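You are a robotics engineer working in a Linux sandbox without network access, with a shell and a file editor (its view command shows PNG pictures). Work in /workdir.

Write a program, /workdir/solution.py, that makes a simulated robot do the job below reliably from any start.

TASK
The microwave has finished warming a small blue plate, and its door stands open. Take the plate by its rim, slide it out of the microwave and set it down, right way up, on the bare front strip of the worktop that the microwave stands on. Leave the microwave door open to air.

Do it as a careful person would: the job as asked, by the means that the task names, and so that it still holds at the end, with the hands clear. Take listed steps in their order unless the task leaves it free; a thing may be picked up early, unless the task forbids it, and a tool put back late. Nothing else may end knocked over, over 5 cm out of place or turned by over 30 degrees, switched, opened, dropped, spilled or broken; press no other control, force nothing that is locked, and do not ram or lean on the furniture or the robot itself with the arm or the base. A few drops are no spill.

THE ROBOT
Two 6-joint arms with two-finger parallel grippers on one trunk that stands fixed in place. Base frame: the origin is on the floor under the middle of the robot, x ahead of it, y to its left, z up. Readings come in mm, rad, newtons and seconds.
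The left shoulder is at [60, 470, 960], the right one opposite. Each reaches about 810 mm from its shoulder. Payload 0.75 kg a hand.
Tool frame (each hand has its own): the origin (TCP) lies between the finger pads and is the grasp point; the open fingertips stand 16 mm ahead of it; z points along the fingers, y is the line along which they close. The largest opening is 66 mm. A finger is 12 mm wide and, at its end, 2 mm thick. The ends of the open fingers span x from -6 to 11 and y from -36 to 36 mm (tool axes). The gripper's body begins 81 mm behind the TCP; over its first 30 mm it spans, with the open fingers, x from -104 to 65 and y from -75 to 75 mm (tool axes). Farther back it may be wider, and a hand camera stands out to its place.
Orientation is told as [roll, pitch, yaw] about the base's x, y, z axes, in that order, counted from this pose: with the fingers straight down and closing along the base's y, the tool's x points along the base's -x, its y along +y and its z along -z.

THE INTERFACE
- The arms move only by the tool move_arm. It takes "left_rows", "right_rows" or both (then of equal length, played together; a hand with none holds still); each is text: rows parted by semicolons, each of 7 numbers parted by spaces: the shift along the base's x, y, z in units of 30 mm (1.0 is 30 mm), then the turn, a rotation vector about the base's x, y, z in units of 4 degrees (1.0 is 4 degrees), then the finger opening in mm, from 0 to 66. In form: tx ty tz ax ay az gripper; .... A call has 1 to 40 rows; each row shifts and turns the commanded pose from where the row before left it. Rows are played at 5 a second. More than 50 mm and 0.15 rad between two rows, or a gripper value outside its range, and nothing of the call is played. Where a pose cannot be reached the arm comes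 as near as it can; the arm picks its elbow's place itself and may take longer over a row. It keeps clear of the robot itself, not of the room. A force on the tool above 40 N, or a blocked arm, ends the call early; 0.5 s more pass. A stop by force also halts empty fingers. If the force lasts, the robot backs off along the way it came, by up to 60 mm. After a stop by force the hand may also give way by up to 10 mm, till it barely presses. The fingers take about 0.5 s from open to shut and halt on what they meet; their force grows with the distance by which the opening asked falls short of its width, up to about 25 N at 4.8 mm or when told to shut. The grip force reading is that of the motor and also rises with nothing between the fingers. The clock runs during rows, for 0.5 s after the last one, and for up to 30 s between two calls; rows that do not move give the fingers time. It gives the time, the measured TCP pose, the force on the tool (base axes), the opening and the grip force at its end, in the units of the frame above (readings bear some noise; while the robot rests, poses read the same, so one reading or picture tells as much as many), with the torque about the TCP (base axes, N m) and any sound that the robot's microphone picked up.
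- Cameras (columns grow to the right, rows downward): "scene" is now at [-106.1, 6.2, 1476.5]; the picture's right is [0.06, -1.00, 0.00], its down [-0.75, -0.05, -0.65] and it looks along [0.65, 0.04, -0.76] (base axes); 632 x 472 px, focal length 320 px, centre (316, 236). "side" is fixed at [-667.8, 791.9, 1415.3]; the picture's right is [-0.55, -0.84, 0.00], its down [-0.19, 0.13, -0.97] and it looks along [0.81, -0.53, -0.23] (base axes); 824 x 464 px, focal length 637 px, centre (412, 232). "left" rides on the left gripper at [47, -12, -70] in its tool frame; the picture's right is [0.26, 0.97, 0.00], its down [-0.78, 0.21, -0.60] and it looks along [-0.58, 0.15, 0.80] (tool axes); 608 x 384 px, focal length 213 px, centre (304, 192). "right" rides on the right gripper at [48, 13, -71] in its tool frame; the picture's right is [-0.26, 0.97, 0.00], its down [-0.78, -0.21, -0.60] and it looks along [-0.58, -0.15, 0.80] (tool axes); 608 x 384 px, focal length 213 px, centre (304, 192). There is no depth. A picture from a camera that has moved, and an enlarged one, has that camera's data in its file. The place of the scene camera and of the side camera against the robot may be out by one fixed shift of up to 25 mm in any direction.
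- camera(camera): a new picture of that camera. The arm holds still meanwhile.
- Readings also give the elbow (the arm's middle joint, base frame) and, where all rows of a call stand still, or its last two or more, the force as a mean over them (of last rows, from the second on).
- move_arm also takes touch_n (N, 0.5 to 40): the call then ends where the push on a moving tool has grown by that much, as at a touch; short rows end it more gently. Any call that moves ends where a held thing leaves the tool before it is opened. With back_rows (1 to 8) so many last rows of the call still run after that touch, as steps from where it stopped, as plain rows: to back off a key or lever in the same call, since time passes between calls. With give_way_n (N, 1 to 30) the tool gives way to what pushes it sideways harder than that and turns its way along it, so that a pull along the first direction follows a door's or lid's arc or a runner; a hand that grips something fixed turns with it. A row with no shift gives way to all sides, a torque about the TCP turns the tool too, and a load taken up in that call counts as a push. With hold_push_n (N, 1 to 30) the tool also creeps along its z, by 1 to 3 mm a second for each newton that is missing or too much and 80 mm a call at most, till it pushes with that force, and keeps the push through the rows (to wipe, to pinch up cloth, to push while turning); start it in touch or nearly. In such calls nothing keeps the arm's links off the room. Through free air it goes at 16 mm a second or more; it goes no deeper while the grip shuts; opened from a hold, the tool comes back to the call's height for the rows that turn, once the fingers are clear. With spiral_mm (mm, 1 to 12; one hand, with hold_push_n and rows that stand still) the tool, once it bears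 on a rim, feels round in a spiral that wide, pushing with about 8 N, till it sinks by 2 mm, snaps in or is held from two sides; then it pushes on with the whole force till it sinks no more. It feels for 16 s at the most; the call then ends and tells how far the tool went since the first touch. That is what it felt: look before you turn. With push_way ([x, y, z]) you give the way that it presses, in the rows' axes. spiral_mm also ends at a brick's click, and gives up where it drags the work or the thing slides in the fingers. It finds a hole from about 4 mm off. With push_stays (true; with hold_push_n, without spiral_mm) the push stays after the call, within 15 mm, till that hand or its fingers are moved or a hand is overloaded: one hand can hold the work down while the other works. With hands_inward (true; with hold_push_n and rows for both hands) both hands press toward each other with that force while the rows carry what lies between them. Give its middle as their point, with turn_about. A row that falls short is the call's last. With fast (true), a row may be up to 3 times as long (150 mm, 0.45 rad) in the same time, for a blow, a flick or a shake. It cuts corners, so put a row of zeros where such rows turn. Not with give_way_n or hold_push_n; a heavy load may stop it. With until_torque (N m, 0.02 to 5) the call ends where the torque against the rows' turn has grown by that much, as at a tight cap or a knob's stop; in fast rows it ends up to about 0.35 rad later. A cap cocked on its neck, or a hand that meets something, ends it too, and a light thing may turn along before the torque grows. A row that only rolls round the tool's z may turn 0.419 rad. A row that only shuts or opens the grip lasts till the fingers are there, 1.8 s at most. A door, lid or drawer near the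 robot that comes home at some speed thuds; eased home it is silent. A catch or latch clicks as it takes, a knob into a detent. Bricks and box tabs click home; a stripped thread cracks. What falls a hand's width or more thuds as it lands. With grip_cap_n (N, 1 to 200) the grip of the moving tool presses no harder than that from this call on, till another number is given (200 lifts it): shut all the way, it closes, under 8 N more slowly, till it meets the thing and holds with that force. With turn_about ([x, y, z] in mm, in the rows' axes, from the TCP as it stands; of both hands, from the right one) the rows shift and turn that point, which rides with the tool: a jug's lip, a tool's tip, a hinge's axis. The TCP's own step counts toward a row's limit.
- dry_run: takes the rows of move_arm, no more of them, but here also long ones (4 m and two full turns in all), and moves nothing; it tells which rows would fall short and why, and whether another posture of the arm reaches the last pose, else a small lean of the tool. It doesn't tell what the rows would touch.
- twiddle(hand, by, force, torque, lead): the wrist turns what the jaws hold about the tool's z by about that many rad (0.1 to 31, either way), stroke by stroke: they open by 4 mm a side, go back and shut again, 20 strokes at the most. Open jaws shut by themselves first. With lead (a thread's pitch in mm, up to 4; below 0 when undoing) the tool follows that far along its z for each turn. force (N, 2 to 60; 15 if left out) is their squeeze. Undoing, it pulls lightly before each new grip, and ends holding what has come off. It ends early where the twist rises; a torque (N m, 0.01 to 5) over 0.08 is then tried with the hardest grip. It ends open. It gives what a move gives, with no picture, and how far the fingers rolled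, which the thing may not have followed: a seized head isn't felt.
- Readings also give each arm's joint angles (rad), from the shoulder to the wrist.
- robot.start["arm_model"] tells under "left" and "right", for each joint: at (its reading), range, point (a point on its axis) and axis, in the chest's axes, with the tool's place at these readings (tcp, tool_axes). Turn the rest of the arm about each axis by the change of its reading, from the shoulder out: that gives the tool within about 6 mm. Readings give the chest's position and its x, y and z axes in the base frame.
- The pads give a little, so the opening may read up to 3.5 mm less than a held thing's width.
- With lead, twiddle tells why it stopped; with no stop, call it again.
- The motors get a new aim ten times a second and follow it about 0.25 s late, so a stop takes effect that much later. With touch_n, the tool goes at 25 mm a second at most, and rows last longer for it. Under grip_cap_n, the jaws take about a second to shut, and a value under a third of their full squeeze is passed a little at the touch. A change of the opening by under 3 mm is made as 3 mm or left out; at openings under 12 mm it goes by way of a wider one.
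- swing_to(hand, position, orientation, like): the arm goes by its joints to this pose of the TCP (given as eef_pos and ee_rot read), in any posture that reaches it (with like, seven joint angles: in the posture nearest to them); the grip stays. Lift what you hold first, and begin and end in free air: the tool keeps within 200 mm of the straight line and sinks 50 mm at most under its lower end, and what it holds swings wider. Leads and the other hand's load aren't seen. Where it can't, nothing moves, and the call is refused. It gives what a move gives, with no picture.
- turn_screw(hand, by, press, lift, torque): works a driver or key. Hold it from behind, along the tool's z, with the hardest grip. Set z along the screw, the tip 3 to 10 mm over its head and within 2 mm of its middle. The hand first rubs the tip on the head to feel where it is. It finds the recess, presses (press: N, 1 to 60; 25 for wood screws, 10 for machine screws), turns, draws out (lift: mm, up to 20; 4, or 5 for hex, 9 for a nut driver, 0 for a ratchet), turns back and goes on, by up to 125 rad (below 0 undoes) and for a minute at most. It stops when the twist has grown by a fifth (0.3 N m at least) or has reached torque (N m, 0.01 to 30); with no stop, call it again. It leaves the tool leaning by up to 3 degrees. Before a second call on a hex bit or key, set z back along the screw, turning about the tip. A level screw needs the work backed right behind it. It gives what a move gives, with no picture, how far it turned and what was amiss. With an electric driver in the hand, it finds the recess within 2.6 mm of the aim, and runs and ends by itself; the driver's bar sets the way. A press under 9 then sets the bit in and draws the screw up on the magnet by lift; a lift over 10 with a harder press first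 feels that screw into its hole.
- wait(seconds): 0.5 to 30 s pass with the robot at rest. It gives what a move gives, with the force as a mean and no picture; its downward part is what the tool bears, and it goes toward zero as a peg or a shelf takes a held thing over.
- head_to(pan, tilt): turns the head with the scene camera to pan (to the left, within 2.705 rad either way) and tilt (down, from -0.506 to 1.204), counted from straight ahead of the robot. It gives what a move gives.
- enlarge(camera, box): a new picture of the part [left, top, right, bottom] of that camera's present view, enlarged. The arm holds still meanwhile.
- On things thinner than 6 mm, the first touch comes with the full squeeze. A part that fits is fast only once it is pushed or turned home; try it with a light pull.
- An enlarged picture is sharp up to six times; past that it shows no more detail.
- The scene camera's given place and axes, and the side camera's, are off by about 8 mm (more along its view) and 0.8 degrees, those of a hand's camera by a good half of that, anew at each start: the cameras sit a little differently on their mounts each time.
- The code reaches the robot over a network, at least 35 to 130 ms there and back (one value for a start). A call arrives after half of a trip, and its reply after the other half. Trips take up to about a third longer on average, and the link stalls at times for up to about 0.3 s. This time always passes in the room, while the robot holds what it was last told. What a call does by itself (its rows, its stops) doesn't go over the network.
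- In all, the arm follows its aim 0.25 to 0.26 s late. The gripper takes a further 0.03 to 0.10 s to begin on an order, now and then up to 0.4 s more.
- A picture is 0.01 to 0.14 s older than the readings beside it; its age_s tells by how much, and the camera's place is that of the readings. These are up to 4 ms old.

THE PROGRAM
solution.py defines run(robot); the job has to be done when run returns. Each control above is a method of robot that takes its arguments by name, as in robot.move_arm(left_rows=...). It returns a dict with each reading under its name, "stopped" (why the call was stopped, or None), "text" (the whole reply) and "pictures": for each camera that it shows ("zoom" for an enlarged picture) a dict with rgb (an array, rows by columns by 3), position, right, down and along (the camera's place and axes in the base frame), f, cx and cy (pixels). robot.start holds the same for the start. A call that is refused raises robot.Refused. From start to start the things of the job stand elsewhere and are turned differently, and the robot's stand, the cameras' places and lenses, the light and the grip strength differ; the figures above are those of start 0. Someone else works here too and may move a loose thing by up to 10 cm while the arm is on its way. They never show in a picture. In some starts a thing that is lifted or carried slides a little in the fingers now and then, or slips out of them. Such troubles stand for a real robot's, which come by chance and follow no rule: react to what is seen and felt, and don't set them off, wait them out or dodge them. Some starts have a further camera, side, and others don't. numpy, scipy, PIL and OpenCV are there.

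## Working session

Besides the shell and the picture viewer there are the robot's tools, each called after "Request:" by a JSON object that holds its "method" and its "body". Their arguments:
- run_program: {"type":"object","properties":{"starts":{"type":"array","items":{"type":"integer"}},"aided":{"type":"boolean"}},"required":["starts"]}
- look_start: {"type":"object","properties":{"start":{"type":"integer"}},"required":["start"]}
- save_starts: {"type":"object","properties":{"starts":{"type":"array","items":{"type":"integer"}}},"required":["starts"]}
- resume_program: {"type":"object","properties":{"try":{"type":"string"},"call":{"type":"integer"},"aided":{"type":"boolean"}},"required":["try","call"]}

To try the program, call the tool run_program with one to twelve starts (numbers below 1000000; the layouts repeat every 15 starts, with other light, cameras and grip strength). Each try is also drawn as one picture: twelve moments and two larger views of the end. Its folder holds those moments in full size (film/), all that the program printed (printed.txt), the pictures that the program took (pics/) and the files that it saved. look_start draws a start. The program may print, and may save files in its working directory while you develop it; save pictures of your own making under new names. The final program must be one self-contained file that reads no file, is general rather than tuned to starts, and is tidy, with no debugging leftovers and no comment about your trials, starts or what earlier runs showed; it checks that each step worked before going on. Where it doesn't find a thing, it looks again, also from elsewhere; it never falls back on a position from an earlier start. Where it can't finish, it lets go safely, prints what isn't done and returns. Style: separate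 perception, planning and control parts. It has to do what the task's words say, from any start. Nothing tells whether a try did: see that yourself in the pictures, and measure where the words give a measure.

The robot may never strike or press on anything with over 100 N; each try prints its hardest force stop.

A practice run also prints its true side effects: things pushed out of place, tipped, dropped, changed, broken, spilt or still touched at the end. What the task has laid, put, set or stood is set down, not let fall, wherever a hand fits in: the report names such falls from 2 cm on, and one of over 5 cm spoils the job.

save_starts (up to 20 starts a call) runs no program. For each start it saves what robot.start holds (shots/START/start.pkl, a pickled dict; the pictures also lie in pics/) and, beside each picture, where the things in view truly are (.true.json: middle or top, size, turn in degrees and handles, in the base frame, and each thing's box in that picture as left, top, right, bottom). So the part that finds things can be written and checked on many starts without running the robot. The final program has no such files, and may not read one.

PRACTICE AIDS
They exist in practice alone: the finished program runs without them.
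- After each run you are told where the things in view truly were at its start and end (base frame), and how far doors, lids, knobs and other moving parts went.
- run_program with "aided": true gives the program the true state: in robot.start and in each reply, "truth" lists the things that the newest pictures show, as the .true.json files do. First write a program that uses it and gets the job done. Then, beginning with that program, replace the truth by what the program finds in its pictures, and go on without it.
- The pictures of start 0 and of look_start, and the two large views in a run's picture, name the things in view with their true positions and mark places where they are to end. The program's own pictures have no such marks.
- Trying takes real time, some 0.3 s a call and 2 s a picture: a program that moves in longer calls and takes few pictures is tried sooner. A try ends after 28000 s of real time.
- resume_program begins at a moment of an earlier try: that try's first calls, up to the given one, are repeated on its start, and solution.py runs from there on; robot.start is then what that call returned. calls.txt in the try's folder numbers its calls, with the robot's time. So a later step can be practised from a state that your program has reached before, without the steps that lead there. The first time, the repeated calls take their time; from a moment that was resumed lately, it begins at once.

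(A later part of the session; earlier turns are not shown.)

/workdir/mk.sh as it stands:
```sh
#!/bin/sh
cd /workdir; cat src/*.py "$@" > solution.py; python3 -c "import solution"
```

Request:
{"method": "run_program", "body": {"starts": [42,51], "aided": true}}

```text
start 42: the program ran to its end; ended at 82 s after 90 calls; force stops 0; side effects: none; picture: runs/022_start42/film.png
truly, at the start (base frame, mm): side plate middle [724.0, 331.0, 964.0], turned 109.0 degrees; left worktop top [480.0, -650.0, 900.0], turned -90.0 degrees; microwave door middle [348.0, 552.0, 1051.0], turned to 100.0 degrees (shut 0.0, open 100.0); soda maker head middle [449.0, -366.0, 1221.0], slid to 0.5 (shut 0.0, open 78.0); soda bottle middle [440.0, -366.0, 1010.0], turned -90.0 degrees; soda maker middle [490.0, -366.0, 1085.0], turned -90.0 degrees; slice of bread middle [459.0, -161.0, 921.0]; bread board middle [460.0, -161.0, 907.0], turned -90.0 degrees; soda maker gas button middle [552.0, -366.0, 1273.0], slid to -0.0 (shut 0.0, open 3.0); milk jug middle [470.0, -520.0, 950.0], turned -90.0 degrees; sponge middle [450.0, 650.0, 916.0]; toaster browning dial middle [622.0, -196.0, 938.0], turned to 100.0 degrees (shut 0.0, open 250.0); microwave time dial middle [523.0, 101.0, 1057.0], turned to 0.0 degrees (shut 0.0, open 330.0); toaster lever middle [731.0, -166.0, 1026.0], slid to -0.0 (shut 0.0, open 76.0); microwave start button middle [532.0, 79.0, 949.0], slid to -0.0 (shut 0.0, open 2.0)
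truly, at the end (base frame, mm): side plate middle [443.0, 332.0, 912.0], turned 108.0 degrees; left worktop top [480.0, -650.0, 900.0], turned -90.0 degrees; soda maker head middle [449.0, -366.0, 1221.0], slid to 0.5 (shut 0.0, open 78.0); soda bottle middle [440.0, -366.0, 1010.0], turned -90.0 degrees; microwave door middle [348.0, 552.0, 1051.0], turned to 100.0 degrees (shut 0.0, open 100.0); soda maker middle [490.0, -366.0, 1085.0], turned -90.0 degrees; slice of bread middle [459.0, -161.0, 921.0]; bread board middle [460.0, -161.0, 907.0], turned -90.0 degrees; soda maker gas button middle [552.0, -366.0, 1273.0], slid to -0.0 (shut 0.0, open 3.0); microwave time dial middle [523.0, 101.0, 1057.0], turned to 0.0 degrees (shut 0.0, open 330.0); microwave stop button middle [532.0, 124.0, 949.0], slid to -0.0 (shut 0.0, open 2.0); microwave start button middle [532.0, 79.0, 949.0], slid to -0.0 (shut 0.0, open 2.0); milk jug middle [470.0, -520.0, 950.0], turned -90.0 degrees; toaster browning dial middle [622.0, -196.0, 938.0], turned to 100.0 degrees (shut 0.0, open 250.0); sponge middle [450.0, 650.0, 916.0]; china cupboard drawer middle [560.0, 217.0, 761.0], slid to 0.0 (shut 0.0, open 414.0)
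truly, parts that move: microwave door turns from 0 (shut) to 100 (open) degrees: 100 at the start, 100 to 100 on the way, 100 at the end; soda maker head slides from 0 (shut) to 78 (open) mm: 0.5 at the start, 0.5 to 0.5 on the way, 0.5 at the end; soda maker gas button slides from 0 (shut) to 3 (open) mm: -0 at the start, -0 to -0 on the way, -0 at the end; toaster browning dial turns from 0 (shut) to 250 (open) degrees: 100 at the start, 100 to 100 on the way, 100 at the end; microwave time dial turns from 0 (shut) to 330 (open) degrees: 0 at the start, 0 to 0 on the way, 0 at the end; toaster lever slides from 0 (shut) to 76 (open) mm: -0 at the start, -0 to -0 on the way, -0 at the end; microwave start button slides from 0 (shut) to 2 (open) mm: -0 at the start, -0 to -0 on the way, -0 at the end; microwave stop button slides from 0 (shut) to 2 (open) mm: -0 at the start, -0 to -0 on the way, -0 at the end
Done: setting the plate on the worktop.
Done: taking the hand clear.

start 51: the program ran to its end; ended at 95 s after 98 calls; force stops 0; side effects: none; picture: runs/022_start51/film.png
truly, at the start (base frame, mm): side plate middle [768.0, 373.0, 964.0], turned -61.0 degrees; left worktop top [530.0, -600.0, 900.0], turned -90.0 degrees; soda maker head middle [499.0, -204.0, 1221.0], slid to 0.5 (shut 0.0, open 78.0); soda bottle middle [490.0, -204.0, 1010.0], turned -90.0 degrees; microwave time dial middle [573.0, 152.0, 1057.0], turned to 0.0 degrees (shut 0.0, open 330.0); slice of bread middle [509.0, 1.0, 921.0]; soda maker middle [540.0, -204.0, 1085.0], turned -90.0 degrees; bread board middle [510.0, 1.0, 907.0], turned -90.0 degrees; soda maker gas button middle [602.0, -204.0, 1273.0], slid to -0.0 (shut 0.0, open 3.0);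 microwave start button middle [582.0, 130.0, 949.0], slid to -0.0 (shut 0.0, open 2.0); microwave stop button middle [582.0, 174.0, 949.0], slid to -0.0 (shut 0.0, open 2.0); milk jug middle [520.0, -470.0, 950.0], turned -90.0 degrees; toaster cancel button middle [675.0, 26.0, 938.0], slid to -0.0 (shut 0.0, open 2.0); toaster browning dial middle [672.0, -34.0, 938.0], turned to 100.0 degrees (shut 0.0, open 250.0)
truly, at the end (base frame, mm): side plate middle [489.0, 379.0, 912.0], turned -59.0 degrees; left worktop top [530.0, -600.0, 900.0], turned -90.0 degrees; microwave door middle [398.0, 602.0, 1051.0], turned to 100.0 degrees (shut 0.0, open 100.0); soda maker head middle [499.0, -204.0, 1221.0], slid to 0.5 (shut 0.0, open 78.0); soda bottle middle [490.0, -204.0, 1010.0], turned -90.0 degrees; microwave time dial middle [573.0, 152.0, 1057.0], turned to 0.0 degrees (shut 0.0, open 330.0); microwave stop button middle [582.0, 174.0, 949.0], slid to -0.0 (shut 0.0, open 2.0); soda maker middle [540.0, -204.0, 1085.0], turned -90.0 degrees; microwave start button middle [582.0, 130.0, 949.0], slid to -0.0 (shut 0.0, open 2.0); soda maker gas button middle [602.0, -204.0, 1273.0], slid to -0.0 (shut 0.0, open 3.0); sponge middle [500.0, 700.0, 916.0]; slice of bread middle [509.0, 1.0, 921.0]; bread board middle [510.0, 1.0, 907.0], turned -90.0 degrees; china cupboard drawer middle [610.0, 267.0, 761.0], slid to 0.0 (shut 0.0, open 414.0); milk jug middle [520.0, -470.0, 950.0], turned -90.0 degrees; microwave turntable middle [779.0, 388.0, 948.0], turned to 0.0 degrees (shut 0.0, open 90.0)
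truly, parts that move: soda maker head slides from 0 (shut) to 78 (open) mm: 0.5 at the start, 0.5 to 0.5 on the way, 0.5 at the end; microwave time dial turns from 0 (shut) to 330 (open) degrees: 0 at the start, 0 to 0 on the way, 0 at the end; soda maker gas button slides from 0 (shut) to 3 (open) mm: -0 at the start, -0 to -0 on the way, -0 at the end; microwave start button slides from 0 (shut) to 2 (open) mm: -0 at the start, -0 to -0 on the way, -0 at the end; microwave stop button slides from 0 (shut) to 2 (open) mm: -0 at the start, -0 to -0 on the way, -0 at the end; toaster cancel button slides from 0 (shut) to 2 (open) mm: -0 at the start, -0 to -0 on the way, -0 at the end; toaster browning dial turns from 0 (shut) to 250 (open) degrees: 100 at the start, 100 to 100 on the way, 100 at the end; microwave door turns from 0 (shut) to 100 (open) degrees: 100 at the start, 100 to 100 on the way, 100 at the end
Setback: the plate was lost from sight
Done: setting the plate on the worktop.
Done: taking the hand clear.
```

```bash
cd /workdir && for s in 42 51; do echo == $s; grep -v " move " runs/022_start$s/trace.txt | cut -c1-190; done
```

```text
== 42
   0 __init__ None
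4 head 1 [ 242.1  499.  1295.8    9.6   61.8   -0.5] F [2 4 3] g 39.9 0 q [-0.0, 1.93]   TRUE [164.  -7.  76.] 0
   14 locate_plate False q 0.00/0.00 TRUE [164.  -7.  76.] 0
15 head 1 [-336.3  156.6  398.5   10.4   61.8   -0.5] F [1 3 3] g 39.9 0 q [-0.0, 1.93]   TRUE [164.  -7.  76.] 0
   19 locate_plate [165.3  -7.   76.    0.2   0. ] q 1.00/0.99 TRUE [164.  -7.  76.] 0
   19 survey [574.1 334.7 894.8] -231 72 []
22 swin 1 [-109.7  -28.8  149.2  -15.3   15.4    0. ] F [2 0 7] g 39.9 0 q [0.51, -0.37]   TRUE [164.  -7.  76.] 0
   29 locate_plate False q 0.41/0.07 TRUE [164.  -7.  76.] 0
   38 locate_plate False q 0.42/0.07 TRUE [164.  -7.  76.] 0
   47 locate_plate [151.1  -4.2  77.6  -1.4   1.6] q 1.00/0.86 TRUE [164.  -7.  76.] 0
   48 locate_hand True [-111.4   12.3  178.5   -3.2   19.    -0. ] q 1.00/0.86 mis [ 0.1  0.1 -0.2 -0.  -0.   0. ] fing None TRUE [164.  -7.  76.] 0
   48 grasp [ 1.8 26.  40. ]
   51 locate_plate [165.2  -7.   76.1   0.3  -0. ] q 0.98/0.65 TRUE [164.  -7.  76.] 0
   51 grasp [ 1.8 28.  50. ]
   52 locate_hand True [ 21.7  -7.8 109.4   1.9  25.8   0.1] q 1.00/0.68 mis [-15.4   0.3   4.1  -1.4  -1.    0. ] fing [-3.   8.1 -2.2] TRUE [164.  -7.  76.] 0
   61 locate_plate [163.7  -6.5  75.1   0.5  -0.1] q 0.99/0.69 TRUE [164.  -7.  76.] 0
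   62 locate_hand True [56.2 -9.7 96.2  2.  28.6 -0.1] q 0.99/0.69 mis [-15.4   0.3   4.1  -1.4  -1.    0. ] fing [-2.9  8.1 -1.5] TRUE [164.  -7.  76.] 0
   67 locate_hand True [98.4 -9.2 90.3  1.8 28.6  0. ] q 0.96/0.68 mis [-16.3   0.3   3.6  -1.5  -0.9  -0. ] fing [-2.9  8.1 -1.5] TRUE [164.  -7.  76.] 0
   68 place [-112.7  -10.    24. ] 1
   70 locate_held_plate True [179.6  -3.5  88.6   2.   -2.7] q 1.00/0.67 hold [-80.5  -0.9  -0.7  -1.   18.3   2.8] TRUE [179.  -3.  88.] 3
   72 locate_held_plate True [ 91.7   3.2 100.4  -6.5  -1.2] q 1.00/0.79 hold [-80.6  -7.5   1.1  -1.1  18.    3.5] TRUE [ 92.   3. 100.] 7
   74 locate_held_plate True [-117.7   -8.5   51.6   -1.1   -1.7] q 1.00/0.80 hold [-75.1  -9.7  -0.9  -1.5  17.9   4.6] TRUE [-112.   -8.   49.] 2
>> set_down
   89 locate_plate [-115.8  -18.6   28.7   -0.6    2.3] q 0.98/0.63 TRUE [-117.   -6.   24.] 0
cpu 28.5
== 51
   0 __init__ None
4 head 1 [ 250.9  496.8 1287.5    8.6   63.9   -0.2] F [ -3  -2 -10] g 40.1 0 q [-0.01, 1.93]   TRUE [158. -15.  76.] 0
   14 locate_plate False q 0.00/0.00 TRUE [158. -15.  76.] 0
15 head 1 [-363.5   98.9  396.7    8.4   63.9   -0.2] F [ -3  -2 -10] g 40.1 0 q [-0.01, 1.93]   TRUE [158. -15.  76.] 0
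   19 locate_plate [160.1 -14.7  75.9   0.1   0. ] q 1.00/0.94 TRUE [158. -15.  76.] 0
   19 survey [612.5 399.5 891. ] -230 215 []
22 swin 1 [-109.7  -30.   149.7   -7.1   15.5    0.3] F [3 2 7] g 40.1 0 q [0.48, -0.37]   TRUE [158. -15.  76.] 0
   29 locate_plate False q 0.35/0.09 TRUE [158. -15.  76.] 0
   38 locate_plate False q 0.00/0.00 TRUE [158. -15.  76.] 0
   47 locate_plate [166.6  -2.8  81.   -1.1   1.3] q 1.00/0.68 TRUE [158. -15.  76.] 0
   48 locate_hand True [-108.4   12.   176.     5.1   19.2    0.1] q 1.00/0.67 mis [-0.2  0.   0.1  0.   0.   0. ] fing None TRUE [158. -15.  76.] 0
   48 grasp [ 7.1 28.  50. ]
   53 locate_plate [160.1 -14.7  76.    0.2  -0.1] q 0.98/0.66 TRUE [158. -15.  76.] 0
   53 grasp [ 6.1 26.  40. ]
   54 locate_hand True [ 32.  -24.  118.1   6.9  26.6   0.3] q 0.99/0.74 mis [-8.4  4.6  3.8 -1.2  0.4  0. ] fing [-3.1  0.6  6.5] TRUE [158. -15.  76.] 0
   62 locate_plate [159.5 -15.6  78.1  -0.1  -0.1] q 1.00/0.67 TRUE [158. -15.  76.] 0
   63 locate_hand True [ 46.4 -26.7  92.6   6.4  26.2  -0.1] q 1.00/0.67 mis [-8.3  4.6  3.8 -1.2  0.4  0. ] fing [-3.1  0.   7.2] TRUE [158. -15.  76.] 0
   66 locate_hand True [ 89.2 -22.6  87.4   6.   25.7  -0.3] q 0.99/0.65 mis [-8.9  2.8  2.4 -1.3  0.7 -0. ] fing [-3.1  0.   7.2] TRUE [158. -15.  76.] 0
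   67 place [-112.7  -10.    24. ] 7
   69 locate_held_plate True [168.8 -13.2  84.6   1.9   1.1] q 0.98/0.62 hold [-78.5  -1.9   2.    0.2  17.8  -0.6] TRUE [167. -14.  84.] 2
   71 locate_held_plate True [84.2 -9.9 99.5 -6.2 -0.9] q 1.00/0.82 hold [-76.4  -5.2   4.9   0.2  17.   -0.6] TRUE [ 84. -11.  99.] 7
   73 locate_held_plate True [-120.9   -9.6   56.7   -1.2    0.2] q 1.00/0.77 hold [-71.9  -5.5   3.3   0.3  16.9  -0.9] TRUE [-116.  -10.   55.] 1
>> set_down
   87 locate_plate [-116.5  -11.1   35.2   -2.     0.1] q 0.99/0.66 TRUE [-121.   -9.   24.] 0
   88 locate_hand True [-235.6  -29.5   72.8    6.9   14.9   -0.6] q 0.98/0.66 mis [-8.9  2.8  2.3 -1.3  0.7 -0. ] fing [-3.1  0.   7.2] TRUE [-121.   -9.   24.] 0
   88 grasp [ 2.2 26.  40. ]
   96 locate_plate False q 0.72/0.48 TRUE [-121.   -9.   24.] 0
   97 locate_plate [-124.6   -8.8   24.4   -0.    -0. ] q 1.00/0.83 TRUE [-121.   -9.   24.] 0
cpu 33.0
```

```bash
cd /workdir && sed -n '/^4[89] \|^5[0-3] /p' runs/022_start51/trace.txt | cut -c1-150; ./mk.sh && md5sum solution.py && wc -l solution.py && python3 -m pyflakes solution.py 2>&1 | head; grep -n "truth\|open(\|pickle" solution.py
```

```text
49 move 10 [ 23.3 -18.  111.7   6.7  27.7   1.1] F [-16   3   0] g 50.0 0 q [1.73, -0.34]   TRUE [158. -15.  76.] 0
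50 move 1 [ 25.3 -20.  118.1   6.4  27.7   1.3] F [ 0  0 -6] g 50.0 0 q [1.78, -0.34]   TRUE [158. -15.  76.] 0
51 move 1 [ 25.2 -20.  124.8   6.3  26.7   1.5] F [18 -6 -2] g 50.0 0 q [1.76, -0.34]   TRUE [158. -15.  76.] 0
52 move 1 [ 23.8 -19.5 121.8   6.3  27.2   1.5] F [13 -6  0] g 50.0 0 q [1.77, -0.34]   TRUE [158. -15.  76.] 0
dc04e2da007d36eeff35b04627708248  solution.py
875 solution.py
python3.13: No module named pyflakes
```

Request:
{"method": "run_program", "body": {"starts": [100,101,102,103,104,105,106,107,108,109,110,111]}}

```text
start 100: the program ran to its end; ended at 56 s after 42 calls; force stops 0; side effects: none; picture: runs/023_start100/film.png
truly, at the start (base frame, mm): side plate middle [716.0, 375.0, 964.0], turned 96.0 degrees; left worktop top [480.0, -650.0, 900.0], turned -90.0 degrees; microwave door middle [348.0, 551.0, 1051.0], turned to 100.0 degrees (shut 0.0, open 100.0); sponge middle [450.0, 650.0, 916.0]; soda maker head middle [449.0, -348.0, 1221.0], slid to 0.5 (shut 0.0, open 78.0); soda bottle middle [440.0, -348.0, 1010.0], turned -90.0 degrees; slice of bread middle [459.0, -143.0, 921.0]; bread board middle [460.0, -143.0, 907.0], turned -90.0 degrees; soda maker middle [490.0, -348.0, 1085.0], turned -90.0 degrees; soda maker gas button middle [552.0, -348.0, 1273.0], slid to -0.0 (shut 0.0, open 3.0); toaster browning dial middle [621.0, -178.0, 938.0], turned to 100.0 degrees (shut 0.0, open 250.0); milk jug middle [470.0, -520.0, 950.0], turned -90.0 degrees; microwave time dial middle [523.0, 101.0, 1057.0], turned to 0.0 degrees (shut 0.0, open 330.0); toaster cancel button middle [625.0, -118.0, 938.0], slid to -0.0 (shut 0.0, open 2.0); microwave start button middle [532.0, 79.0, 949.0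], slid to -0.0 (shut 0.0, open 2.0)
truly, at the end (base frame, mm): side plate middle [444.0, 325.0, 912.0], turned 99.0 degrees; left worktop top [480.0, -650.0, 900.0], turned -90.0 degrees; microwave door middle [348.0, 551.0, 1051.0], turned to 100.0 degrees (shut 0.0, open 100.0); soda maker head middle [449.0, -348.0, 1221.0], slid to 0.5 (shut 0.0, open 78.0); soda bottle middle [440.0, -348.0, 1010.0], turned -90.0 degrees; slice of bread middle [459.0, -143.0, 921.0]; bread board middle [460.0, -143.0, 907.0], turned -90.0 degrees; microwave time dial middle [523.0, 101.0, 1057.0], turned to 0.0 degrees (shut 0.0, open 330.0); soda maker middle [490.0, -348.0, 1085.0], turned -90.0 degrees; microwave stop button middle [532.0, 123.0, 949.0], slid to -0.0 (shut 0.0, open 2.0); soda maker gas button middle [552.0, -348.0, 1273.0], slid to -0.0 (shut 0.0, open 3.0); microwave start button middle [532.0, 79.0, 949.0], slid to -0.0 (shut 0.0, open 2.0); sponge middle [450.0, 650.0, 916.0]; china cupboard drawer middle [560.0, 217.0, 761.0], slid to 0.0 (shut 0.0, open 414.0); toaster browning dial middle [621.0, -178.0, 938.0], turned to 100.0 degrees (shut 0.0, open 250.0); milk jug middle [470.0, -520.0, 950.0], turned -90.0 degrees
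truly, parts that move: microwave door turns from 0 (shut) to 100 (open) degrees: 100 at the start, 100 to 100 on the way, 100 at the end; soda maker head slides from 0 (shut) to 78 (open) mm: 0.5 at the start, 0.5 to 0.5 on the way, 0.5 at the end; soda maker gas button slides from 0 (shut) to 3 (open) mm: -0 at the start, -0 to -0 on the way, -0 at the end; toaster browning dial turns from 0 (shut) to 250 (open) degrees: 100 at the start, 100 to 100 on the way, 100 at the end; microwave time dial turns from 0 (shut) to 330 (open) degrees: 0 at the start, 0 to 0 on the way, 0 at the end; toaster cancel button slides from 0 (shut) to 2 (open) mm: -0 at the start, -0 to -0 on the way, -0 at the end; microwave start button slides from 0 (shut) to 2 (open) mm: -0 at the start, -0 to -0 on the way, -0 at the end; microwave stop button slides from 0 (shut) to 2 (open) mm: -0 at the start, -0 to -0 on the way, -0 at the end
Done: setting the plate on the worktop.
Done: taking the hand clear.

start 101: the program ran to its end; ended at 61 s after 53 calls; force stops 0; side effects: none; picture: runs/023_start101/film.png
truly, at the start (base frame, mm): side plate middle [675.0, 394.0, 964.0], turned -27.0 degrees; left worktop top [430.0, -600.0, 900.0], turned -90.0 degrees; microwave door middle [298.0, 602.0, 1051.0], turned to 100.0 degrees (shut 0.0, open 100.0); soda maker head middle [399.0, -314.0, 1221.0], slid to 0.6 (shut 0.0, open 78.0); soda bottle middle [390.0, -314.0, 1010.0], turned -90.0 degrees; soda maker middle [440.0, -314.0, 1085.0], turned -90.0 degrees; sponge middle [400.0, 700.0, 916.0]; slice of bread middle [409.0, -109.0, 921.0]; bread board middle [410.0, -109.0, 907.0], turned -90.0 degrees; toaster browning dial middle [572.0, -144.0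, 938.0], turned to 100.0 degrees (shut 0.0, open 250.0); milk jug middle [420.0, -470.0, 950.0], turned -90.0 degrees; toaster cancel button middle [575.0, -84.0, 938.0], slid to -0.0 (shut 0.0, open 2.0); microwave time dial middle [473.0, 152.0, 1057.0], turned to 0.0 degrees (shut 0.0, open 330.0); toaster lever middle [681.0, -114.0, 1026.0], slid to -0.0 (shut 0.0, open 76.0); microwave start button middle [482.0, 130.0, 949.0], slid to -0.0 (shut 0.0, open 2.0); toaster middle [712.0, -114.0, 995.0], turned -90.0 degrees
truly, at the end (base frame, mm): side plate middle [402.0, 401.0, 912.0], turned -21.0 degrees; left worktop top [430.0, -600.0, 900.0], turned -90.0 degrees; soda bottle middle [390.0, -314.0, 1010.0], turned -90.0 degrees; soda maker middle [440.0, -314.0, 1085.0], turned -90.0 degrees; microwave door middle [298.0, 602.0, 1051.0], turned to 100.0 degrees (shut 0.0, open 100.0); slice of bread middle [409.0, -109.0, 921.0]; bread board middle [410.0, -109.0, 907.0], turned -90.0 degrees; microwave stop button middle [482.0, 174.0, 949.0], slid to -0.0 (shut 0.0, open 2.0); china cupboard drawer middle [510.0, 267.0, 761.0], slid to 0.0 (shut 0.0, open 414.0); microwave start button middle [482.0, 130.0, 949.0], slid to -0.0 (shut 0.0, open 2.0); microwave time dial middle [473.0, 152.0, 1057.0], turned to 0.0 degrees (shut 0.0, open 330.0); sponge middle [400.0, 700.0, 916.0]; toaster browning dial middle [572.0, -144.0, 938.0], turned to 100.0 degrees (shut 0.0, open 250.0); milk jug middle [420.0, -470.0, 950.0], turned -90.0 degrees; toaster cancel button middle [575.0, -84.0, 938.0], slid to -0.0 (shut 0.0, open 2.0); microwave turntable middle [678.0, 388.0, 948.0], turned to -0.1 degrees (shut 0.0, open 90.0)
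truly, parts that move: microwave door turns from 0 (shut) to 100 (open) degrees: 100 at the start, 100 to 100 on the way, 100 at the end; soda maker head slides from 0 (shut) to 78 (open) mm: 0.6 at the start, 0.6 to 0.6 on the way, 0.6 at the end; toaster browning dial turns from 0 (shut) to 250 (open) degrees: 100 at the start, 100 to 100 on the way, 100 at the end; toaster cancel button slides from 0 (shut) to 2 (open) mm: -0 at the start, -0 to -0 on the way, -0 at the end; microwave time dial turns from 0 (shut) to 330 (open) degrees: 0 at the start, 0 to 0 on the way, 0 at the end; toaster lever slides from 0 (shut) to 76 (open) mm: -0 at the start, -0 to -0 on the way, -0 at the end; microwave start button slides from 0 (shut) to 2 (open) mm: -0 at the start, -0 to -0 on the way, -0 at the end; microwave stop button slides from 0 (shut) to 2 (open) mm: -0 at the start, -0 to -0 on the way, -0 at the end
Setback: the arm did not get to its aim
Setback: the arm did not get to its aim
Setback: the arm did not get to its aim
Setback: the arm did not get to its aim
Setback: the arm did not get to its aim
Setback: the arm did not get to its aim
Setback: the arm did not get to its aim
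Setback: the arm did not get to its aim
Setback: the arm did not get to its aim
Setback: the arm did not get to its aim
Setback: the arm did not get to its aim
NOT done: setting the plate on the worktop (too many attempts failed).
NOT done: taking the hand clear (the arm did not get to its aim).

start 102: the program ran to its end; ended at 55 s after 44 calls; force stops 0; side effects: none; picture: runs/023_start102/film.png
truly, at the start (base frame, mm): side plate middle [724.0, 331.0, 964.0], turned 109.0 degrees; left worktop top [480.0, -650.0, 900.0], turned -90.0 degrees; microwave door middle [348.0, 552.0, 1051.0], turned to 100.0 degrees (shut 0.0, open 100.0); soda maker head middle [449.0, -366.0, 1221.0], slid to 0.7 (shut 0.0, open 78.0); soda bottle middle [440.0, -366.0, 1010.0], turned -90.0 degrees; slice of bread middle [459.0, -161.0, 921.0]; bread board middle [460.0, -161.0, 907.0], turned -90.0 degrees; soda maker middle [490.0, -366.0, 1085.0], turned -90.0 degrees; sponge middle [450.0, 650.0, 916.0]; soda maker gas button middle [552.0, -366.0, 1273.0], slid to -0.0 (shut 0.0, open 3.0); toaster browning dial middle [622.0, -196.0, 938.0], turned to 100.0 degrees (shut 0.0, open 250.0); microwave time dial middle [523.0, 101.0, 1057.0], turned to 0.0 degrees (shut 0.0, open 330.0); toaster cancel button middle [625.0, -136.0, 938.0], slid to -0.0 (shut 0.0, open 2.0); microwave start button middle [532.0, 79.0, 949.0], slid to -0.0 (shut 0.0, open 2.0); milk jug middle [470.0, -520.0, 950.0], turned -90.0 degrees; microwave stop button middle [532.0, 124.0, 949.0], slid to -0.0 (shut 0.0, open 2.0)
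truly, at the end (base frame, mm): side plate middle [445.0, 334.0, 912.0], turned 110.0 degrees; microwave door middle [348.0, 552.0, 1051.0], turned to 100.0 degrees (shut 0.0, open 100.0); soda maker head middle [449.0, -366.0, 1221.0], slid to 0.7 (shut 0.0, open 78.0); soda bottle middle [440.0, -366.0, 1010.0], turned -90.0 degrees; slice of bread middle [459.0, -161.0, 921.0]; bread board middle [460.0, -161.0, 907.0], turned -90.0 degrees; microwave time dial middle [523.0, 101.0, 1057.0], turned to 0.0 degrees (shut 0.0, open 330.0); microwave stop button middle [532.0, 124.0, 949.0], slid to -0.0 (shut 0.0, open 2.0); soda maker middle [490.0, -366.0, 1085.0], turned -90.0 degrees; microwave start button middle [532.0, 79.0, 949.0], slid to -0.0 (shut 0.0, open 2.0); soda maker gas button middle [552.0, -366.0, 1273.0], slid to -0.0 (shut 0.0, open 3.0); sponge middle [450.0, 650.0, 916.0]; toaster browning dial middle [622.0, -196.0, 938.0], turned to 100.0 degrees (shut 0.0, open 250.0); china cupboard drawer middle [560.0, 217.0, 761.0], slid to 0.0 (shut 0.0, open 414.0); toaster cancel button middle [625.0, -136.0, 938.0], slid to -0.0 (shut 0.0, open 2.0); milk jug middle [470.0, -520.0, 950.0], turned -90.0 degrees
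truly, parts that move: microwave door turns from 0 (shut) to 100 (open) degrees: 100 at the start, 100 to 100 on the way, 100 at the end; soda maker head slides from 0 (shut) to 78 (open) mm: 0.7 at the start, 0.7 to 0.7 on the way, 0.7 at the end; soda maker gas button slides from 0 (shut) to 3 (open) mm: -0 at the start, -0 to -0 on the way, -0 at the end; toaster browning dial turns from 0 (shut) to 250 (open) degrees: 100 at the start, 100 to 100 on the way, 100 at the end; microwave time dial turns from 0 (shut) to 330 (open) degrees: 0 at the start, 0 to 0 on the way, 0 at the end; toaster cancel button slides from 0 (shut) to 2 (open) mm: -0 at the start, -0 to -0 on the way, -0 at the end; microwave start button slides from 0 (shut) to 2 (open) mm: -0 at the start, -0 to -0 on the way, -0 at the end; microwave stop button slides from 0 (shut) to 2 (open) mm: -0 at the start, -0 to -0 on the way, -0 at the end
Done: setting the plate on the worktop.
Done: taking the hand clear.

start 103: the program ran to its end; ended at 53 s after 42 calls; force stops 0; side effects: none; picture: runs/023_start103/film.png
truly, at the start (base frame, mm): side plate middle [729.0, 416.0, 964.0], turned -175.0 degrees; left worktop top [480.0, -600.0, 900.0], turned -90.0 degrees; soda maker head middle [449.0, -280.0, 1221.0], slid to 0.6 (shut 0.0, open 78.0); soda bottle middle [440.0, -280.0, 1010.0], turned -90.0 degrees; microwave time dial middle [523.0, 152.0, 1057.0], turned to 0.0 degrees (shut 0.0, open 330.0); soda maker middle [490.0, -280.0, 1085.0], turned -90.0 degrees; slice of bread middle [459.0, -75.0, 921.0]; bread board middle [460.0, -75.0, 907.0], turned -90.0 degrees; soda maker gas button middle [552.0, -280.0, 1273.0], slid to -0.0 (shut 0.0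, open 3.0); microwave start button middle [532.0, 130.0, 949.0], slid to -0.0 (shut 0.0, open 2.0); microwave stop button middle [532.0, 174.0, 949.0], slid to -0.0 (shut 0.0, open 2.0); toaster browning dial middle [622.0, -110.0, 938.0], turned to 100.0 degrees (shut 0.0, open 250.0); milk jug middle [470.0, -470.0, 950.0], turned -90.0 degrees; toaster cancel button middle [625.0, -50.0, 938.0], slid to -0.0 (shut 0.0, open 2.0); toaster lever middle [731.0, -80.0, 1026.0], slid to -0.0 (shut 0.0, open 76.0)
truly, at the end (base frame, mm): side plate middle [444.0, 410.0, 912.0], turned -172.0 degrees; left worktop top [480.0, -600.0, 900.0], turned -90.0 degrees; soda maker head middle [449.0, -280.0, 1221.0], slid to 0.6 (shut 0.0, open 78.0); soda bottle middle [440.0, -280.0, 1010.0], turned -90.0 degrees; microwave door middle [348.0, 602.0, 1051.0], turned to 100.0 degrees (shut 0.0, open 100.0); soda maker middle [490.0, -280.0, 1085.0], turned -90.0 degrees; slice of bread middle [459.0, -75.0, 921.0]; bread board middle [460.0, -75.0, 907.0], turned -90.0 degrees; microwave time dial middle [523.0, 152.0, 1057.0], turned to 0.0 degrees (shut 0.0, open 330.0); microwave stop button middle [532.0, 174.0, 949.0], slid to -0.0 (shut 0.0, open 2.0); microwave start button middle [532.0, 130.0, 949.0], slid to -0.0 (shut 0.0, open 2.0); toaster browning dial middle [622.0, -110.0, 938.0], turned to 100.0 degrees (shut 0.0, open 250.0); sponge middle [450.0, 700.0, 916.0]; china cupboard drawer middle [560.0, 267.0, 761.0], slid to 0.0 (shut 0.0, open 414.0); milk jug middle [470.0, -470.0, 950.0], turned -90.0 degrees; toaster cancel button middle [625.0, -50.0, 938.0], slid to -0.0 (shut 0.0, open 2.0)
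truly, parts that move: soda maker head slides from 0 (shut) to 78 (open) mm: 0.6 at the start, 0.6 to 0.6 on the way, 0.6 at the end; microwave time dial turns from 0 (shut) to 330 (open) degrees: 0 at the start, 0 to 0 on the way, 0 at the end; soda maker gas button slides from 0 (shut) to 3 (open) mm: -0 at the start, -0 to -0 on the way, -0 at the end; microwave start button slides from 0 (shut) to 2 (open) mm: -0 at the start, -0 to -0 on the way, -0 at the end; microwave stop button slides from 0 (shut) to 2 (open) mm: -0 at the start, -0 to -0 on the way, -0 at the end; toaster browning dial turns from 0 (shut) to 250 (open) degrees: 100 at the start, 100 to 100 on the way, 100 at the end; toaster cancel button slides from 0 (shut) to 2 (open) mm: -0 at the start, -0 to -0 on the way, -0 at the end; toaster lever slides from 0 (shut) to 76 (open) mm: -0 at the start, -0 to -0 on the way, -0 at the end
Done: setting the plate on the worktop.
Done: taking the hand clear.

start 104: the program ran to its end; ended at 52 s after 41 calls; force stops 0; side effects: none; picture: runs/023_start104/film.png
truly, at the start (base frame, mm): side plate middle [711.0, 472.0, 964.0], turned 174.0 degrees; left worktop top [480.0, -550.0, 900.0], turned -90.0 degrees; microwave door middle [348.0, 651.0, 1051.0], turned to 100.0 degrees (shut 0.0, open 100.0); soda maker head middle [480.0, -190.0, 1221.0], slid to 0.6 (shut 0.0, open 78.0); soda bottle middle [471.0, -190.0, 1010.0], turned -90.0 degrees; soda maker middle [521.0, -190.0, 1085.0], turned -90.0 degrees; soda maker gas button middle [583.0, -190.0, 1273.0], slid to -0.0 (shut 0.0, open 3.0); milk jug middle [470.0, -420.0, 950.0], turned -90.0 degrees; slice of bread middle [490.0, 15.0, 921.0]; bread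 board middle [491.0, 15.0, 907.0], turned -90.0 degrees; sponge middle [450.0, 750.0, 916.0]; toaster browning dial middle [653.0, -20.0, 938.0], turned to 100.0 degrees (shut 0.0, open 250.0); microwave time dial middle [523.0, 201.0, 1057.0], turned to 0.0 degrees (shut 0.0, open 330.0)
truly, at the end (base frame, mm): side plate middle [443.0, 460.0, 912.0], turned -180.0 degrees; left worktop top [480.0, -550.0, 900.0], turned -90.0 degrees; soda maker head middle [480.0, -190.0, 1221.0], slid to 0.6 (shut 0.0, open 78.0); soda bottle middle [471.0, -190.0, 1010.0], turned -90.0 degrees; microwave door middle [348.0, 651.0, 1051.0], turned to 100.0 degrees (shut 0.0, open 100.0); soda maker middle [521.0, -190.0, 1085.0], turned -90.0 degrees; microwave time dial middle [523.0, 201.0, 1057.0], turned to 0.0 degrees (shut 0.0, open 330.0); microwave stop button middle [532.0, 223.0, 949.0], slid to -0.0 (shut 0.0, open 2.0); soda maker gas button middle [583.0, -190.0, 1273.0], slid to -0.0 (shut 0.0, open 3.0); microwave start button middle [532.0, 179.0, 949.0], slid to -0.0 (shut 0.0, open 2.0); milk jug middle [470.0, -420.0, 950.0], turned -90.0 degrees; slice of bread middle [490.0, 15.0, 921.0]; bread board middle [491.0, 15.0, 907.0], turned -90.0 degrees; china cupboard drawer middle [560.0, 317.0, 761.0], slid to 0.0 (shut 0.0, open 414.0); sponge middle [450.0, 750.0, 916.0]; microwave turntable middle [729.0, 437.0, 948.0], turned to -0.1 degrees (shut 0.0, open 90.0)
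truly, parts that move: microwave door turns from 0 (shut) to 100 (open) degrees: 100 at the start, 100 to 100 on the way, 100 at the end; soda maker head slides from 0 (shut) to 78 (open) mm: 0.6 at the start, 0.6 to 0.6 on the way, 0.6 at the end; soda maker gas button slides from 0 (shut) to 3 (open) mm: -0 at the start, -0 to -0 on the way, -0 at the end; toaster browning dial turns from 0 (shut) to 250 (open) degrees: 100 at the start, 100 to 100 on the way, 100 at the end; microwave time dial turns from 0 (shut) to 330 (open) degrees: 0 at the start, 0 to 0 on the way, 0 at the end; microwave stop button slides from 0 (shut) to 2 (open) mm: -0 at the start, -0 to -0 on the way, -0 at the end; microwave start button slides from 0 (shut) to 2 (open) mm: -0 at the start, -0 to -0 on the way, -0 at the end; microwave turntable turns from 0 (shut) to 90 (open) degrees: 0 at the start, -0.1 to 0 on the way, -0.1 at the end
Done: setting the plate on the worktop.
Done: taking the hand clear.

start 105: the program ran to its end; ended at 56 s after 41 calls; force stops 0; side effects: none; picture: runs/023_start105/film.png
truly, at the start (base frame, mm): side plate middle [718.0, 475.0, 964.0], turned 171.0 degrees; left worktop top [480.0, -550.0, 900.0], turned -90.0 degrees; microwave door middle [348.0, 652.0, 1051.0], turned to 100.0 degrees (shut 0.0, open 100.0); soda maker head middle [449.0, -290.0, 1220.0], slid to 1.8 (shut 0.0, open 78.0); soda bottle middle [440.0, -290.0, 1010.0], turned -90.0 degrees; slice of bread middle [459.0, -85.0, 921.0]; soda maker middle [490.0, -290.0, 1085.0], turned -90.0 degrees; bread board middle [460.0, -85.0, 907.0], turned -90.0 degrees; soda maker gas button middle [552.0, -290.0, 1273.0], slid to -0.0 (shut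 0.0, open 3.0); milk jug middle [470.0, -420.0, 950.0], turned -90.0 degrees; sponge middle [450.0, 750.0, 916.0]; toaster browning dial middle [622.0, -120.0, 938.0], turned to 100.0 degrees (shut 0.0, open 250.0); toaster cancel button middle [625.0, -60.0, 938.0], slid to -0.0 (shut 0.0, open 2.0); microwave time dial middle [523.0, 202.0, 1057.0], turned to 0.0 degrees (shut 0.0, open 330.0); toaster lever middle [731.0, -90.0, 1026.0], slid to -0.0 (shut 0.0, open 76.0)
truly, at the end (base frame, mm): side plate middle [439.0, 462.0, 912.0], turned 169.0 degrees; left worktop top [480.0, -550.0, 900.0], turned -90.0 degrees; soda maker head middle [449.0, -290.0, 1220.0], slid to 1.8 (shut 0.0, open 78.0); soda bottle middle [440.0, -290.0, 1010.0], turned -90.0 degrees; microwave door middle [348.0, 652.0, 1051.0], turned to 100.0 degrees (shut 0.0, open 100.0); slice of bread middle [459.0, -85.0, 921.0]; soda maker middle [490.0, -290.0, 1085.0], turned -90.0 degrees; bread board middle [460.0, -85.0, 907.0], turned -90.0 degrees; microwave time dial middle [523.0, 202.0, 1057.0], turned to 0.0 degrees (shut 0.0, open 330.0); microwave stop button middle [532.0, 224.0, 949.0], slid to -0.0 (shut 0.0, open 2.0); soda maker gas button middle [552.0, -290.0, 1273.0], slid to -0.0 (shut 0.0, open 3.0); microwave start button middle [532.0, 180.0, 949.0], slid to -0.0 (shut 0.0, open 2.0); milk jug middle [470.0, -420.0, 950.0], turned -90.0 degrees; sponge middle [450.0, 750.0, 916.0]; toaster browning dial middle [622.0, -120.0, 938.0], turned to 100.0 degrees (shut 0.0, open 250.0); china cupboard drawer middle [560.0, 317.0, 761.0], slid to 0.0 (shut 0.0, open 414.0)
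truly, parts that move: microwave door turns from 0 (shut) to 100 (open) degrees: 100 at the start, 100 to 100 on the way, 100 at the end; soda maker head slides from 0 (shut) to 78 (open) mm: 1.8 at the start, 1.8 to 1.8 on the way, 1.8 at the end; soda maker gas button slides from 0 (shut) to 3 (open) mm: -0 at the start, -0 to -0 on the way, -0 at the end; toaster browning dial turns from 0 (shut) to 250 (open) degrees: 100 at the start, 100 to 100 on the way, 100 at the end; toaster cancel button slides from 0 (shut) to 2 (open) mm: -0 at the start, -0 to -0 on the way, -0 at the end; microwave time dial turns from 0 (shut) to 330 (open) degrees: 0 at the start, 0 to 0 on the way, 0 at the end; toaster lever slides from 0 (shut) to 76 (open) mm: -0 at the start, -0 to -0 on the way, -0 at the end; microwave stop button slides from 0 (shut) to 2 (open) mm: -0 at the start, -0 to -0 on the way, -0 at the end
Done: setting the plate on the worktop.
Done: taking the hand clear.

start 106: the program ran to its end; ended at 57 s after 44 calls; force stops 0; side effects: none; picture: runs/023_start106/film.png
truly, at the start (base frame, mm): side plate middle [727.0, 441.0, 964.0], turned 137.0 degrees; left worktop top [480.0, -550.0, 900.0], turned -90.0 degrees; microwave door middle [348.0, 651.0, 1051.0], turned to 100.0 degrees (shut 0.0, open 100.0); soda maker head middle [449.0, -236.0, 1221.0], slid to 0.5 (shut 0.0, open 78.0); soda bottle middle [440.0, -236.0, 1010.0], turned -90.0 degrees; slice of bread middle [459.0, -31.0, 921.0]; bread board middle [460.0, -31.0, 907.0], turned -90.0 degrees; soda maker middle [490.0, -236.0, 1085.0], turned -90.0 degrees; soda maker gas button middle [552.0, -236.0, 1273.0], slid to -0.0 (shut 0.0, open 3.0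); sponge middle [450.0, 750.0, 916.0]; milk jug middle [470.0, -420.0, 950.0], turned -90.0 degrees; toaster browning dial middle [622.0, -66.0, 938.0], turned to 100.0 degrees (shut 0.0, open 250.0); microwave time dial middle [523.0, 201.0, 1057.0], turned to 0.0 degrees (shut 0.0, open 330.0); toaster cancel button middle [625.0, -6.0, 938.0], slid to -0.0 (shut 0.0, open 2.0); microwave start button middle [532.0, 179.0, 949.0], slid to -0.0 (shut 0.0, open 2.0)
truly, at the end (base frame, mm): side plate middle [443.0, 447.0, 912.0], turned 139.0 degrees; left worktop top [480.0, -550.0, 900.0], turned -90.0 degrees; microwave door middle [348.0, 651.0, 1051.0], turned to 100.0 degrees (shut 0.0, open 100.0); soda maker head middle [449.0, -236.0, 1221.0], slid to 0.5 (shut 0.0, open 78.0); soda bottle middle [440.0, -236.0, 1010.0], turned -90.0 degrees; microwave time dial middle [523.0, 201.0, 1057.0], turned to 0.0 degrees (shut 0.0, open 330.0); microwave stop button middle [532.0, 223.0, 949.0], slid to -0.0 (shut 0.0, open 2.0); slice of bread middle [459.0, -31.0, 921.0]; bread board middle [460.0, -31.0, 907.0], turned -90.0 degrees; soda maker middle [490.0, -236.0, 1085.0], turned -90.0 degrees; microwave start button middle [532.0, 179.0, 949.0], slid to -0.0 (shut 0.0, open 2.0); soda maker gas button middle [552.0, -236.0, 1273.0], slid to -0.0 (shut 0.0, open 3.0); sponge middle [450.0, 750.0, 916.0]; china cupboard drawer middle [560.0, 317.0, 761.0], slid to 0.0 (shut 0.0, open 414.0); milk jug middle [470.0, -420.0, 950.0], turned -90.0 degrees; microwave turntable middle [729.0, 437.0, 948.0], turned to 0.0 degrees (shut 0.0, open 90.0)
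truly, parts that move: microwave door turns from 0 (shut) to 100 (open) degrees: 100 at the start, 100 to 100 on the way, 100 at the end; soda maker head slides from 0 (shut) to 78 (open) mm: 0.5 at the start, 0.5 to 0.5 on the way, 0.5 at the end; soda maker gas button slides from 0 (shut) to 3 (open) mm: -0 at the start, -0 to -0 on the way, -0 at the end; toaster browning dial turns from 0 (shut) to 250 (open) degrees: 100 at the start, 100 to 100 on the way, 100 at the end; microwave time dial turns from 0 (shut) to 330 (open) degrees: 0 at the start, 0 to 0 on the way, 0 at the end; toaster cancel button slides from 0 (shut) to 2 (open) mm: -0 at the start, -0 to -0 on the way, -0 at the end; microwave start button slides from 0 (shut) to 2 (open) mm: -0 at the start, -0 to -0 on the way, -0 at the end; microwave stop button slides from 0 (shut) to 2 (open) mm: -0 at the start, -0 to -0 on the way, -0 at the end
Done: setting the plate on the worktop.
Done: taking the hand clear.

start 107: the program ran to its end; ended at 50 s after 40 calls; force stops 0; side effects: none; picture: runs/023_start107/film.png
truly, at the start (base frame, mm): side plate middle [719.0, 424.0, 964.0], turned 76.0 degrees; left worktop top [480.0, -550.0, 900.0], turned -90.0 degrees; soda maker head middle [449.0, -257.0, 1217.0], slid to 4.8 (shut 0.0, open 78.0); microwave door middle [348.0, 652.0, 1051.0], turned to 100.0 degrees (shut 0.0, open 100.0); soda bottle middle [440.0, -257.0, 1010.0], turned -90.0 degrees; soda maker middle [490.0, -257.0, 1085.0], turned -90.0 degrees; soda maker gas button middle [552.0, -257.0, 1273.0], slid to -0.0 (shut 0.0, open 3.0); slice of bread middle [459.0, -52.0, 921.0]; bread board middle [460.0, -52.0, 907.0], turned -90.0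 degrees; milk jug middle [470.0, -420.0, 950.0], turned -90.0 degrees; sponge middle [450.0, 750.0, 916.0]; toaster browning dial middle [622.0, -87.0, 938.0], turned to 100.0 degrees (shut 0.0, open 250.0); toaster cancel button middle [625.0, -27.0, 938.0], slid to -0.0 (shut 0.0, open 2.0); microwave time dial middle [523.0, 202.0, 1057.0], turned to 0.0 degrees (shut 0.0, open 330.0); toaster lever middle [731.0, -57.0, 1026.0], slid to -0.0 (shut 0.0, open 76.0)
truly, at the end (base frame, mm): side plate middle [447.0, 425.0, 912.0], turned 89.0 degrees; left worktop top [480.0, -550.0, 900.0], turned -90.0 degrees; soda maker head middle [449.0, -257.0, 1217.0], slid to 4.8 (shut 0.0, open 78.0); soda bottle middle [440.0, -257.0, 1010.0], turned -90.0 degrees; soda maker middle [490.0, -257.0, 1085.0], turned -90.0 degrees; microwave time dial middle [523.0, 202.0, 1057.0], turned to 0.0 degrees (shut 0.0, open 330.0); microwave door middle [348.0, 652.0, 1051.0], turned to 100.0 degrees (shut 0.0, open 100.0); microwave stop button middle [532.0, 224.0, 949.0], slid to -0.0 (shut 0.0, open 2.0); soda maker gas button middle [552.0, -257.0, 1273.0], slid to -0.0 (shut 0.0, open 3.0); slice of bread middle [459.0, -52.0, 921.0]; microwave start button middle [532.0, 180.0, 949.0], slid to -0.0 (shut 0.0, open 2.0); bread board middle [460.0, -52.0, 907.0], turned -90.0 degrees; milk jug middle [470.0, -420.0, 950.0], turned -90.0 degrees; china cupboard drawer middle [560.0, 317.0, 761.0], slid to 0.0 (shut 0.0, open 414.0); toaster browning dial middle [622.0, -87.0, 938.0], turned to 100.0 degrees (shut 0.0, open 250.0); toaster cancel button middle [625.0, -27.0, 938.0], slid to -0.0 (shut 0.0, open 2.0)
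truly, parts that move: soda maker head slides from 0 (shut) to 78 (open) mm: 4.8 at the start, 4.8 to 4.8 on the way, 4.8 at the end; microwave door turns from 0 (shut) to 100 (open) degrees: 100 at the start, 100 to 100 on the way, 100 at the end; soda maker gas button slides from 0 (shut) to 3 (open) mm: -0 at the start, -0 to -0 on the way, -0 at the end; toaster browning dial turns from 0 (shut) to 250 (open) degrees: 100 at the start, 100 to 100 on the way, 100 at the end; toaster cancel button slides from 0 (shut) to 2 (open) mm: -0 at the start, -0 to -0 on the way, -0 at the end; microwave time dial turns from 0 (shut) to 330 (open) degrees: 0 at the start, 0 to 0 on the way, 0 at the end; toaster lever slides from 0 (shut) to 76 (open) mm: -0 at the start, -0 to -0 on the way, -0 at the end; microwave stop button slides from 0 (shut) to 2 (open) mm: -0 at the start, -0 to -0 on the way, -0 at the end
Done: setting the plate on the worktop.
Done: taking the hand clear.

start 108: the program ran to its end; ended at 53 s after 41 calls; force stops 0; side effects: none; picture: runs/023_start108/film.png
truly, at the start (base frame, mm): side plate middle [716.0, 470.0, 964.0], turned 9.0 degrees; left worktop top [480.0, -550.0, 900.0], turned -90.0 degrees; microwave door middle [348.0, 651.0, 1051.0], turned to 100.0 degrees (shut 0.0, open 100.0); soda maker head middle [479.0, -190.0, 1221.0], slid to 0.5 (shut 0.0, open 78.0); soda bottle middle [470.0, -190.0, 1010.0], turned -90.0 degrees; soda maker middle [520.0, -190.0, 1085.0], turned -90.0 degrees; soda maker gas button middle [582.0, -190.0, 1273.0], slid to -0.0 (shut 0.0, open 3.0); milk jug middle [470.0, -420.0, 950.0], turned -90.0 degrees; sponge middle [450.0, 750.0, 916.0]; slice of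 bread middle [489.0, 15.0, 921.0]; bread board middle [490.0, 15.0, 907.0], turned -90.0 degrees
truly, at the end (base frame, mm): side plate middle [442.0, 459.0, 912.0], turned 14.0 degrees; left worktop top [480.0, -550.0, 900.0], turned -90.0 degrees; soda maker head middle [479.0, -190.0, 1221.0], slid to 0.5 (shut 0.0, open 78.0); microwave door middle [348.0, 651.0, 1051.0], turned to 100.0 degrees (shut 0.0, open 100.0); soda bottle middle [470.0, -190.0, 1010.0], turned -90.0 degrees; microwave time dial middle [523.0, 201.0, 1057.0], turned to 0.0 degrees (shut 0.0, open 330.0); microwave stop button middle [532.0, 223.0, 949.0], slid to -0.0 (shut 0.0, open 2.0); soda maker middle [520.0, -190.0, 1085.0], turned -90.0 degrees; soda maker gas button middle [582.0, -190.0, 1273.0], slid to -0.0 (shut 0.0, open 3.0); microwave start button middle [532.0, 179.0, 949.0], slid to -0.0 (shut 0.0, open 2.0); milk jug middle [470.0, -420.0, 950.0], turned -90.0 degrees; slice of bread middle [489.0, 15.0, 921.0]; sponge middle [450.0, 750.0, 916.0]; china cupboard drawer middle [560.0, 317.0, 761.0], slid to 0.0 (shut 0.0, open 414.0); bread board middle [490.0, 15.0, 907.0], turned -90.0 degrees; microwave turntable middle [729.0, 437.0, 948.0], turned to -0.5 degrees (shut 0.0, open 90.0)
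truly, parts that move: microwave door turns from 0 (shut) to 100 (open) degrees: 100 at the start, 100 to 100 on the way, 100 at the end; soda maker head slides from 0 (shut) to 78 (open) mm: 0.5 at the start, 0.5 to 0.5 on the way, 0.5 at the end; soda maker gas button slides from 0 (shut) to 3 (open) mm: -0 at the start, -0 to -0 on the way, -0 at the end; microwave time dial turns from 0 (shut) to 330 (open) degrees: 0 at the start, 0 to 0 on the way, 0 at the end; microwave stop button slides from 0 (shut) to 2 (open) mm: -0 at the start, -0 to -0 on the way, -0 at the end; microwave start button slides from 0 (shut) to 2 (open) mm: -0 at the start, -0 to -0 on the way, -0 at the end; microwave turntable turns from 0 (shut) to 90 (open) degrees: -0 at the start, -0.5 to -0 on the way, -0.5 at the end; china cupboard drawer slides from 0 (shut) to 414 (open) mm: 0 at the start, 0 to 0 on the way, 0 at the end
Done: setting the plate on the worktop.
Done: taking the hand clear.

start 109: the program ran to its end; ended at 55 s after 42 calls; force stops 0; side effects: none; picture: runs/023_start109/film.png
truly, at the start (base frame, mm): side plate middle [683.0, 474.0, 964.0], turned -75.0 degrees; left worktop top [430.0, -550.0, 900.0], turned -90.0 degrees; soda maker head middle [344.0, -190.0, 1221.0], slid to 0.5 (shut 0.0, open 78.0); microwave door middle [298.0, 652.0, 1051.0], turned to 100.0 degrees (shut 0.0, open 100.0); soda bottle middle [335.0, -190.0, 1010.0], turned -90.0 degrees; soda maker middle [385.0, -190.0, 1085.0], turned -90.0 degrees; soda maker gas button middle [447.0, -190.0, 1273.0], slid to -0.0 (shut 0.0, open 3.0); slice of bread middle [354.0, 15.0, 921.0]; bread board middle [355.0, 15.0, 907.0], turned -90.0 degrees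; sponge middle [400.0, 750.0, 916.0]; milk jug middle [420.0, -420.0, 950.0], turned -90.0 degrees; toaster browning dial middle [517.0, -20.0, 938.0], turned to 100.0 degrees (shut 0.0, open 250.0); toaster cancel button middle [520.0, 40.0, 938.0], slid to -0.0 (shut 0.0, open 2.0); toaster lever middle [626.0, 10.0, 1026.0], slid to -0.0 (shut 0.0, open 76.0); microwave time dial middle [473.0, 201.0, 1057.0], turned to 0.0 degrees (shut 0.0, open 330.0)
truly, at the end (base frame, mm): side plate middle [394.0, 438.0, 912.0], turned -63.0 degrees; left worktop top [430.0, -550.0, 900.0], turned -90.0 degrees; soda maker head middle [344.0, -190.0, 1221.0], slid to 0.5 (shut 0.0, open 78.0); soda bottle middle [335.0, -190.0, 1010.0], turned -90.0 degrees; soda maker middle [385.0, -190.0, 1085.0], turned -90.0 degrees; soda maker gas button middle [447.0, -190.0, 1273.0], slid to -0.0 (shut 0.0, open 3.0); microwave door middle [298.0, 652.0, 1051.0], turned to 100.0 degrees (shut 0.0, open 100.0); microwave time dial middle [473.0, 201.0, 1057.0], turned to 0.0 degrees (shut 0.0, open 330.0); microwave stop button middle [482.0, 223.0, 949.0], slid to -0.0 (shut 0.0, open 2.0); microwave start button middle [482.0, 179.0, 949.0], slid to -0.0 (shut 0.0, open 2.0); slice of bread middle [354.0, 15.0, 921.0]; bread board middle [355.0, 15.0, 907.0], turned -90.0 degrees; china cupboard drawer middle [510.0, 317.0, 761.0], slid to 0.0 (shut 0.0, open 414.0); milk jug middle [420.0, -420.0, 950.0], turned -90.0 degrees; toaster browning dial middle [517.0, -20.0, 938.0], turned to 100.0 degrees (shut 0.0, open 250.0); sponge middle [400.0, 750.0, 916.0]
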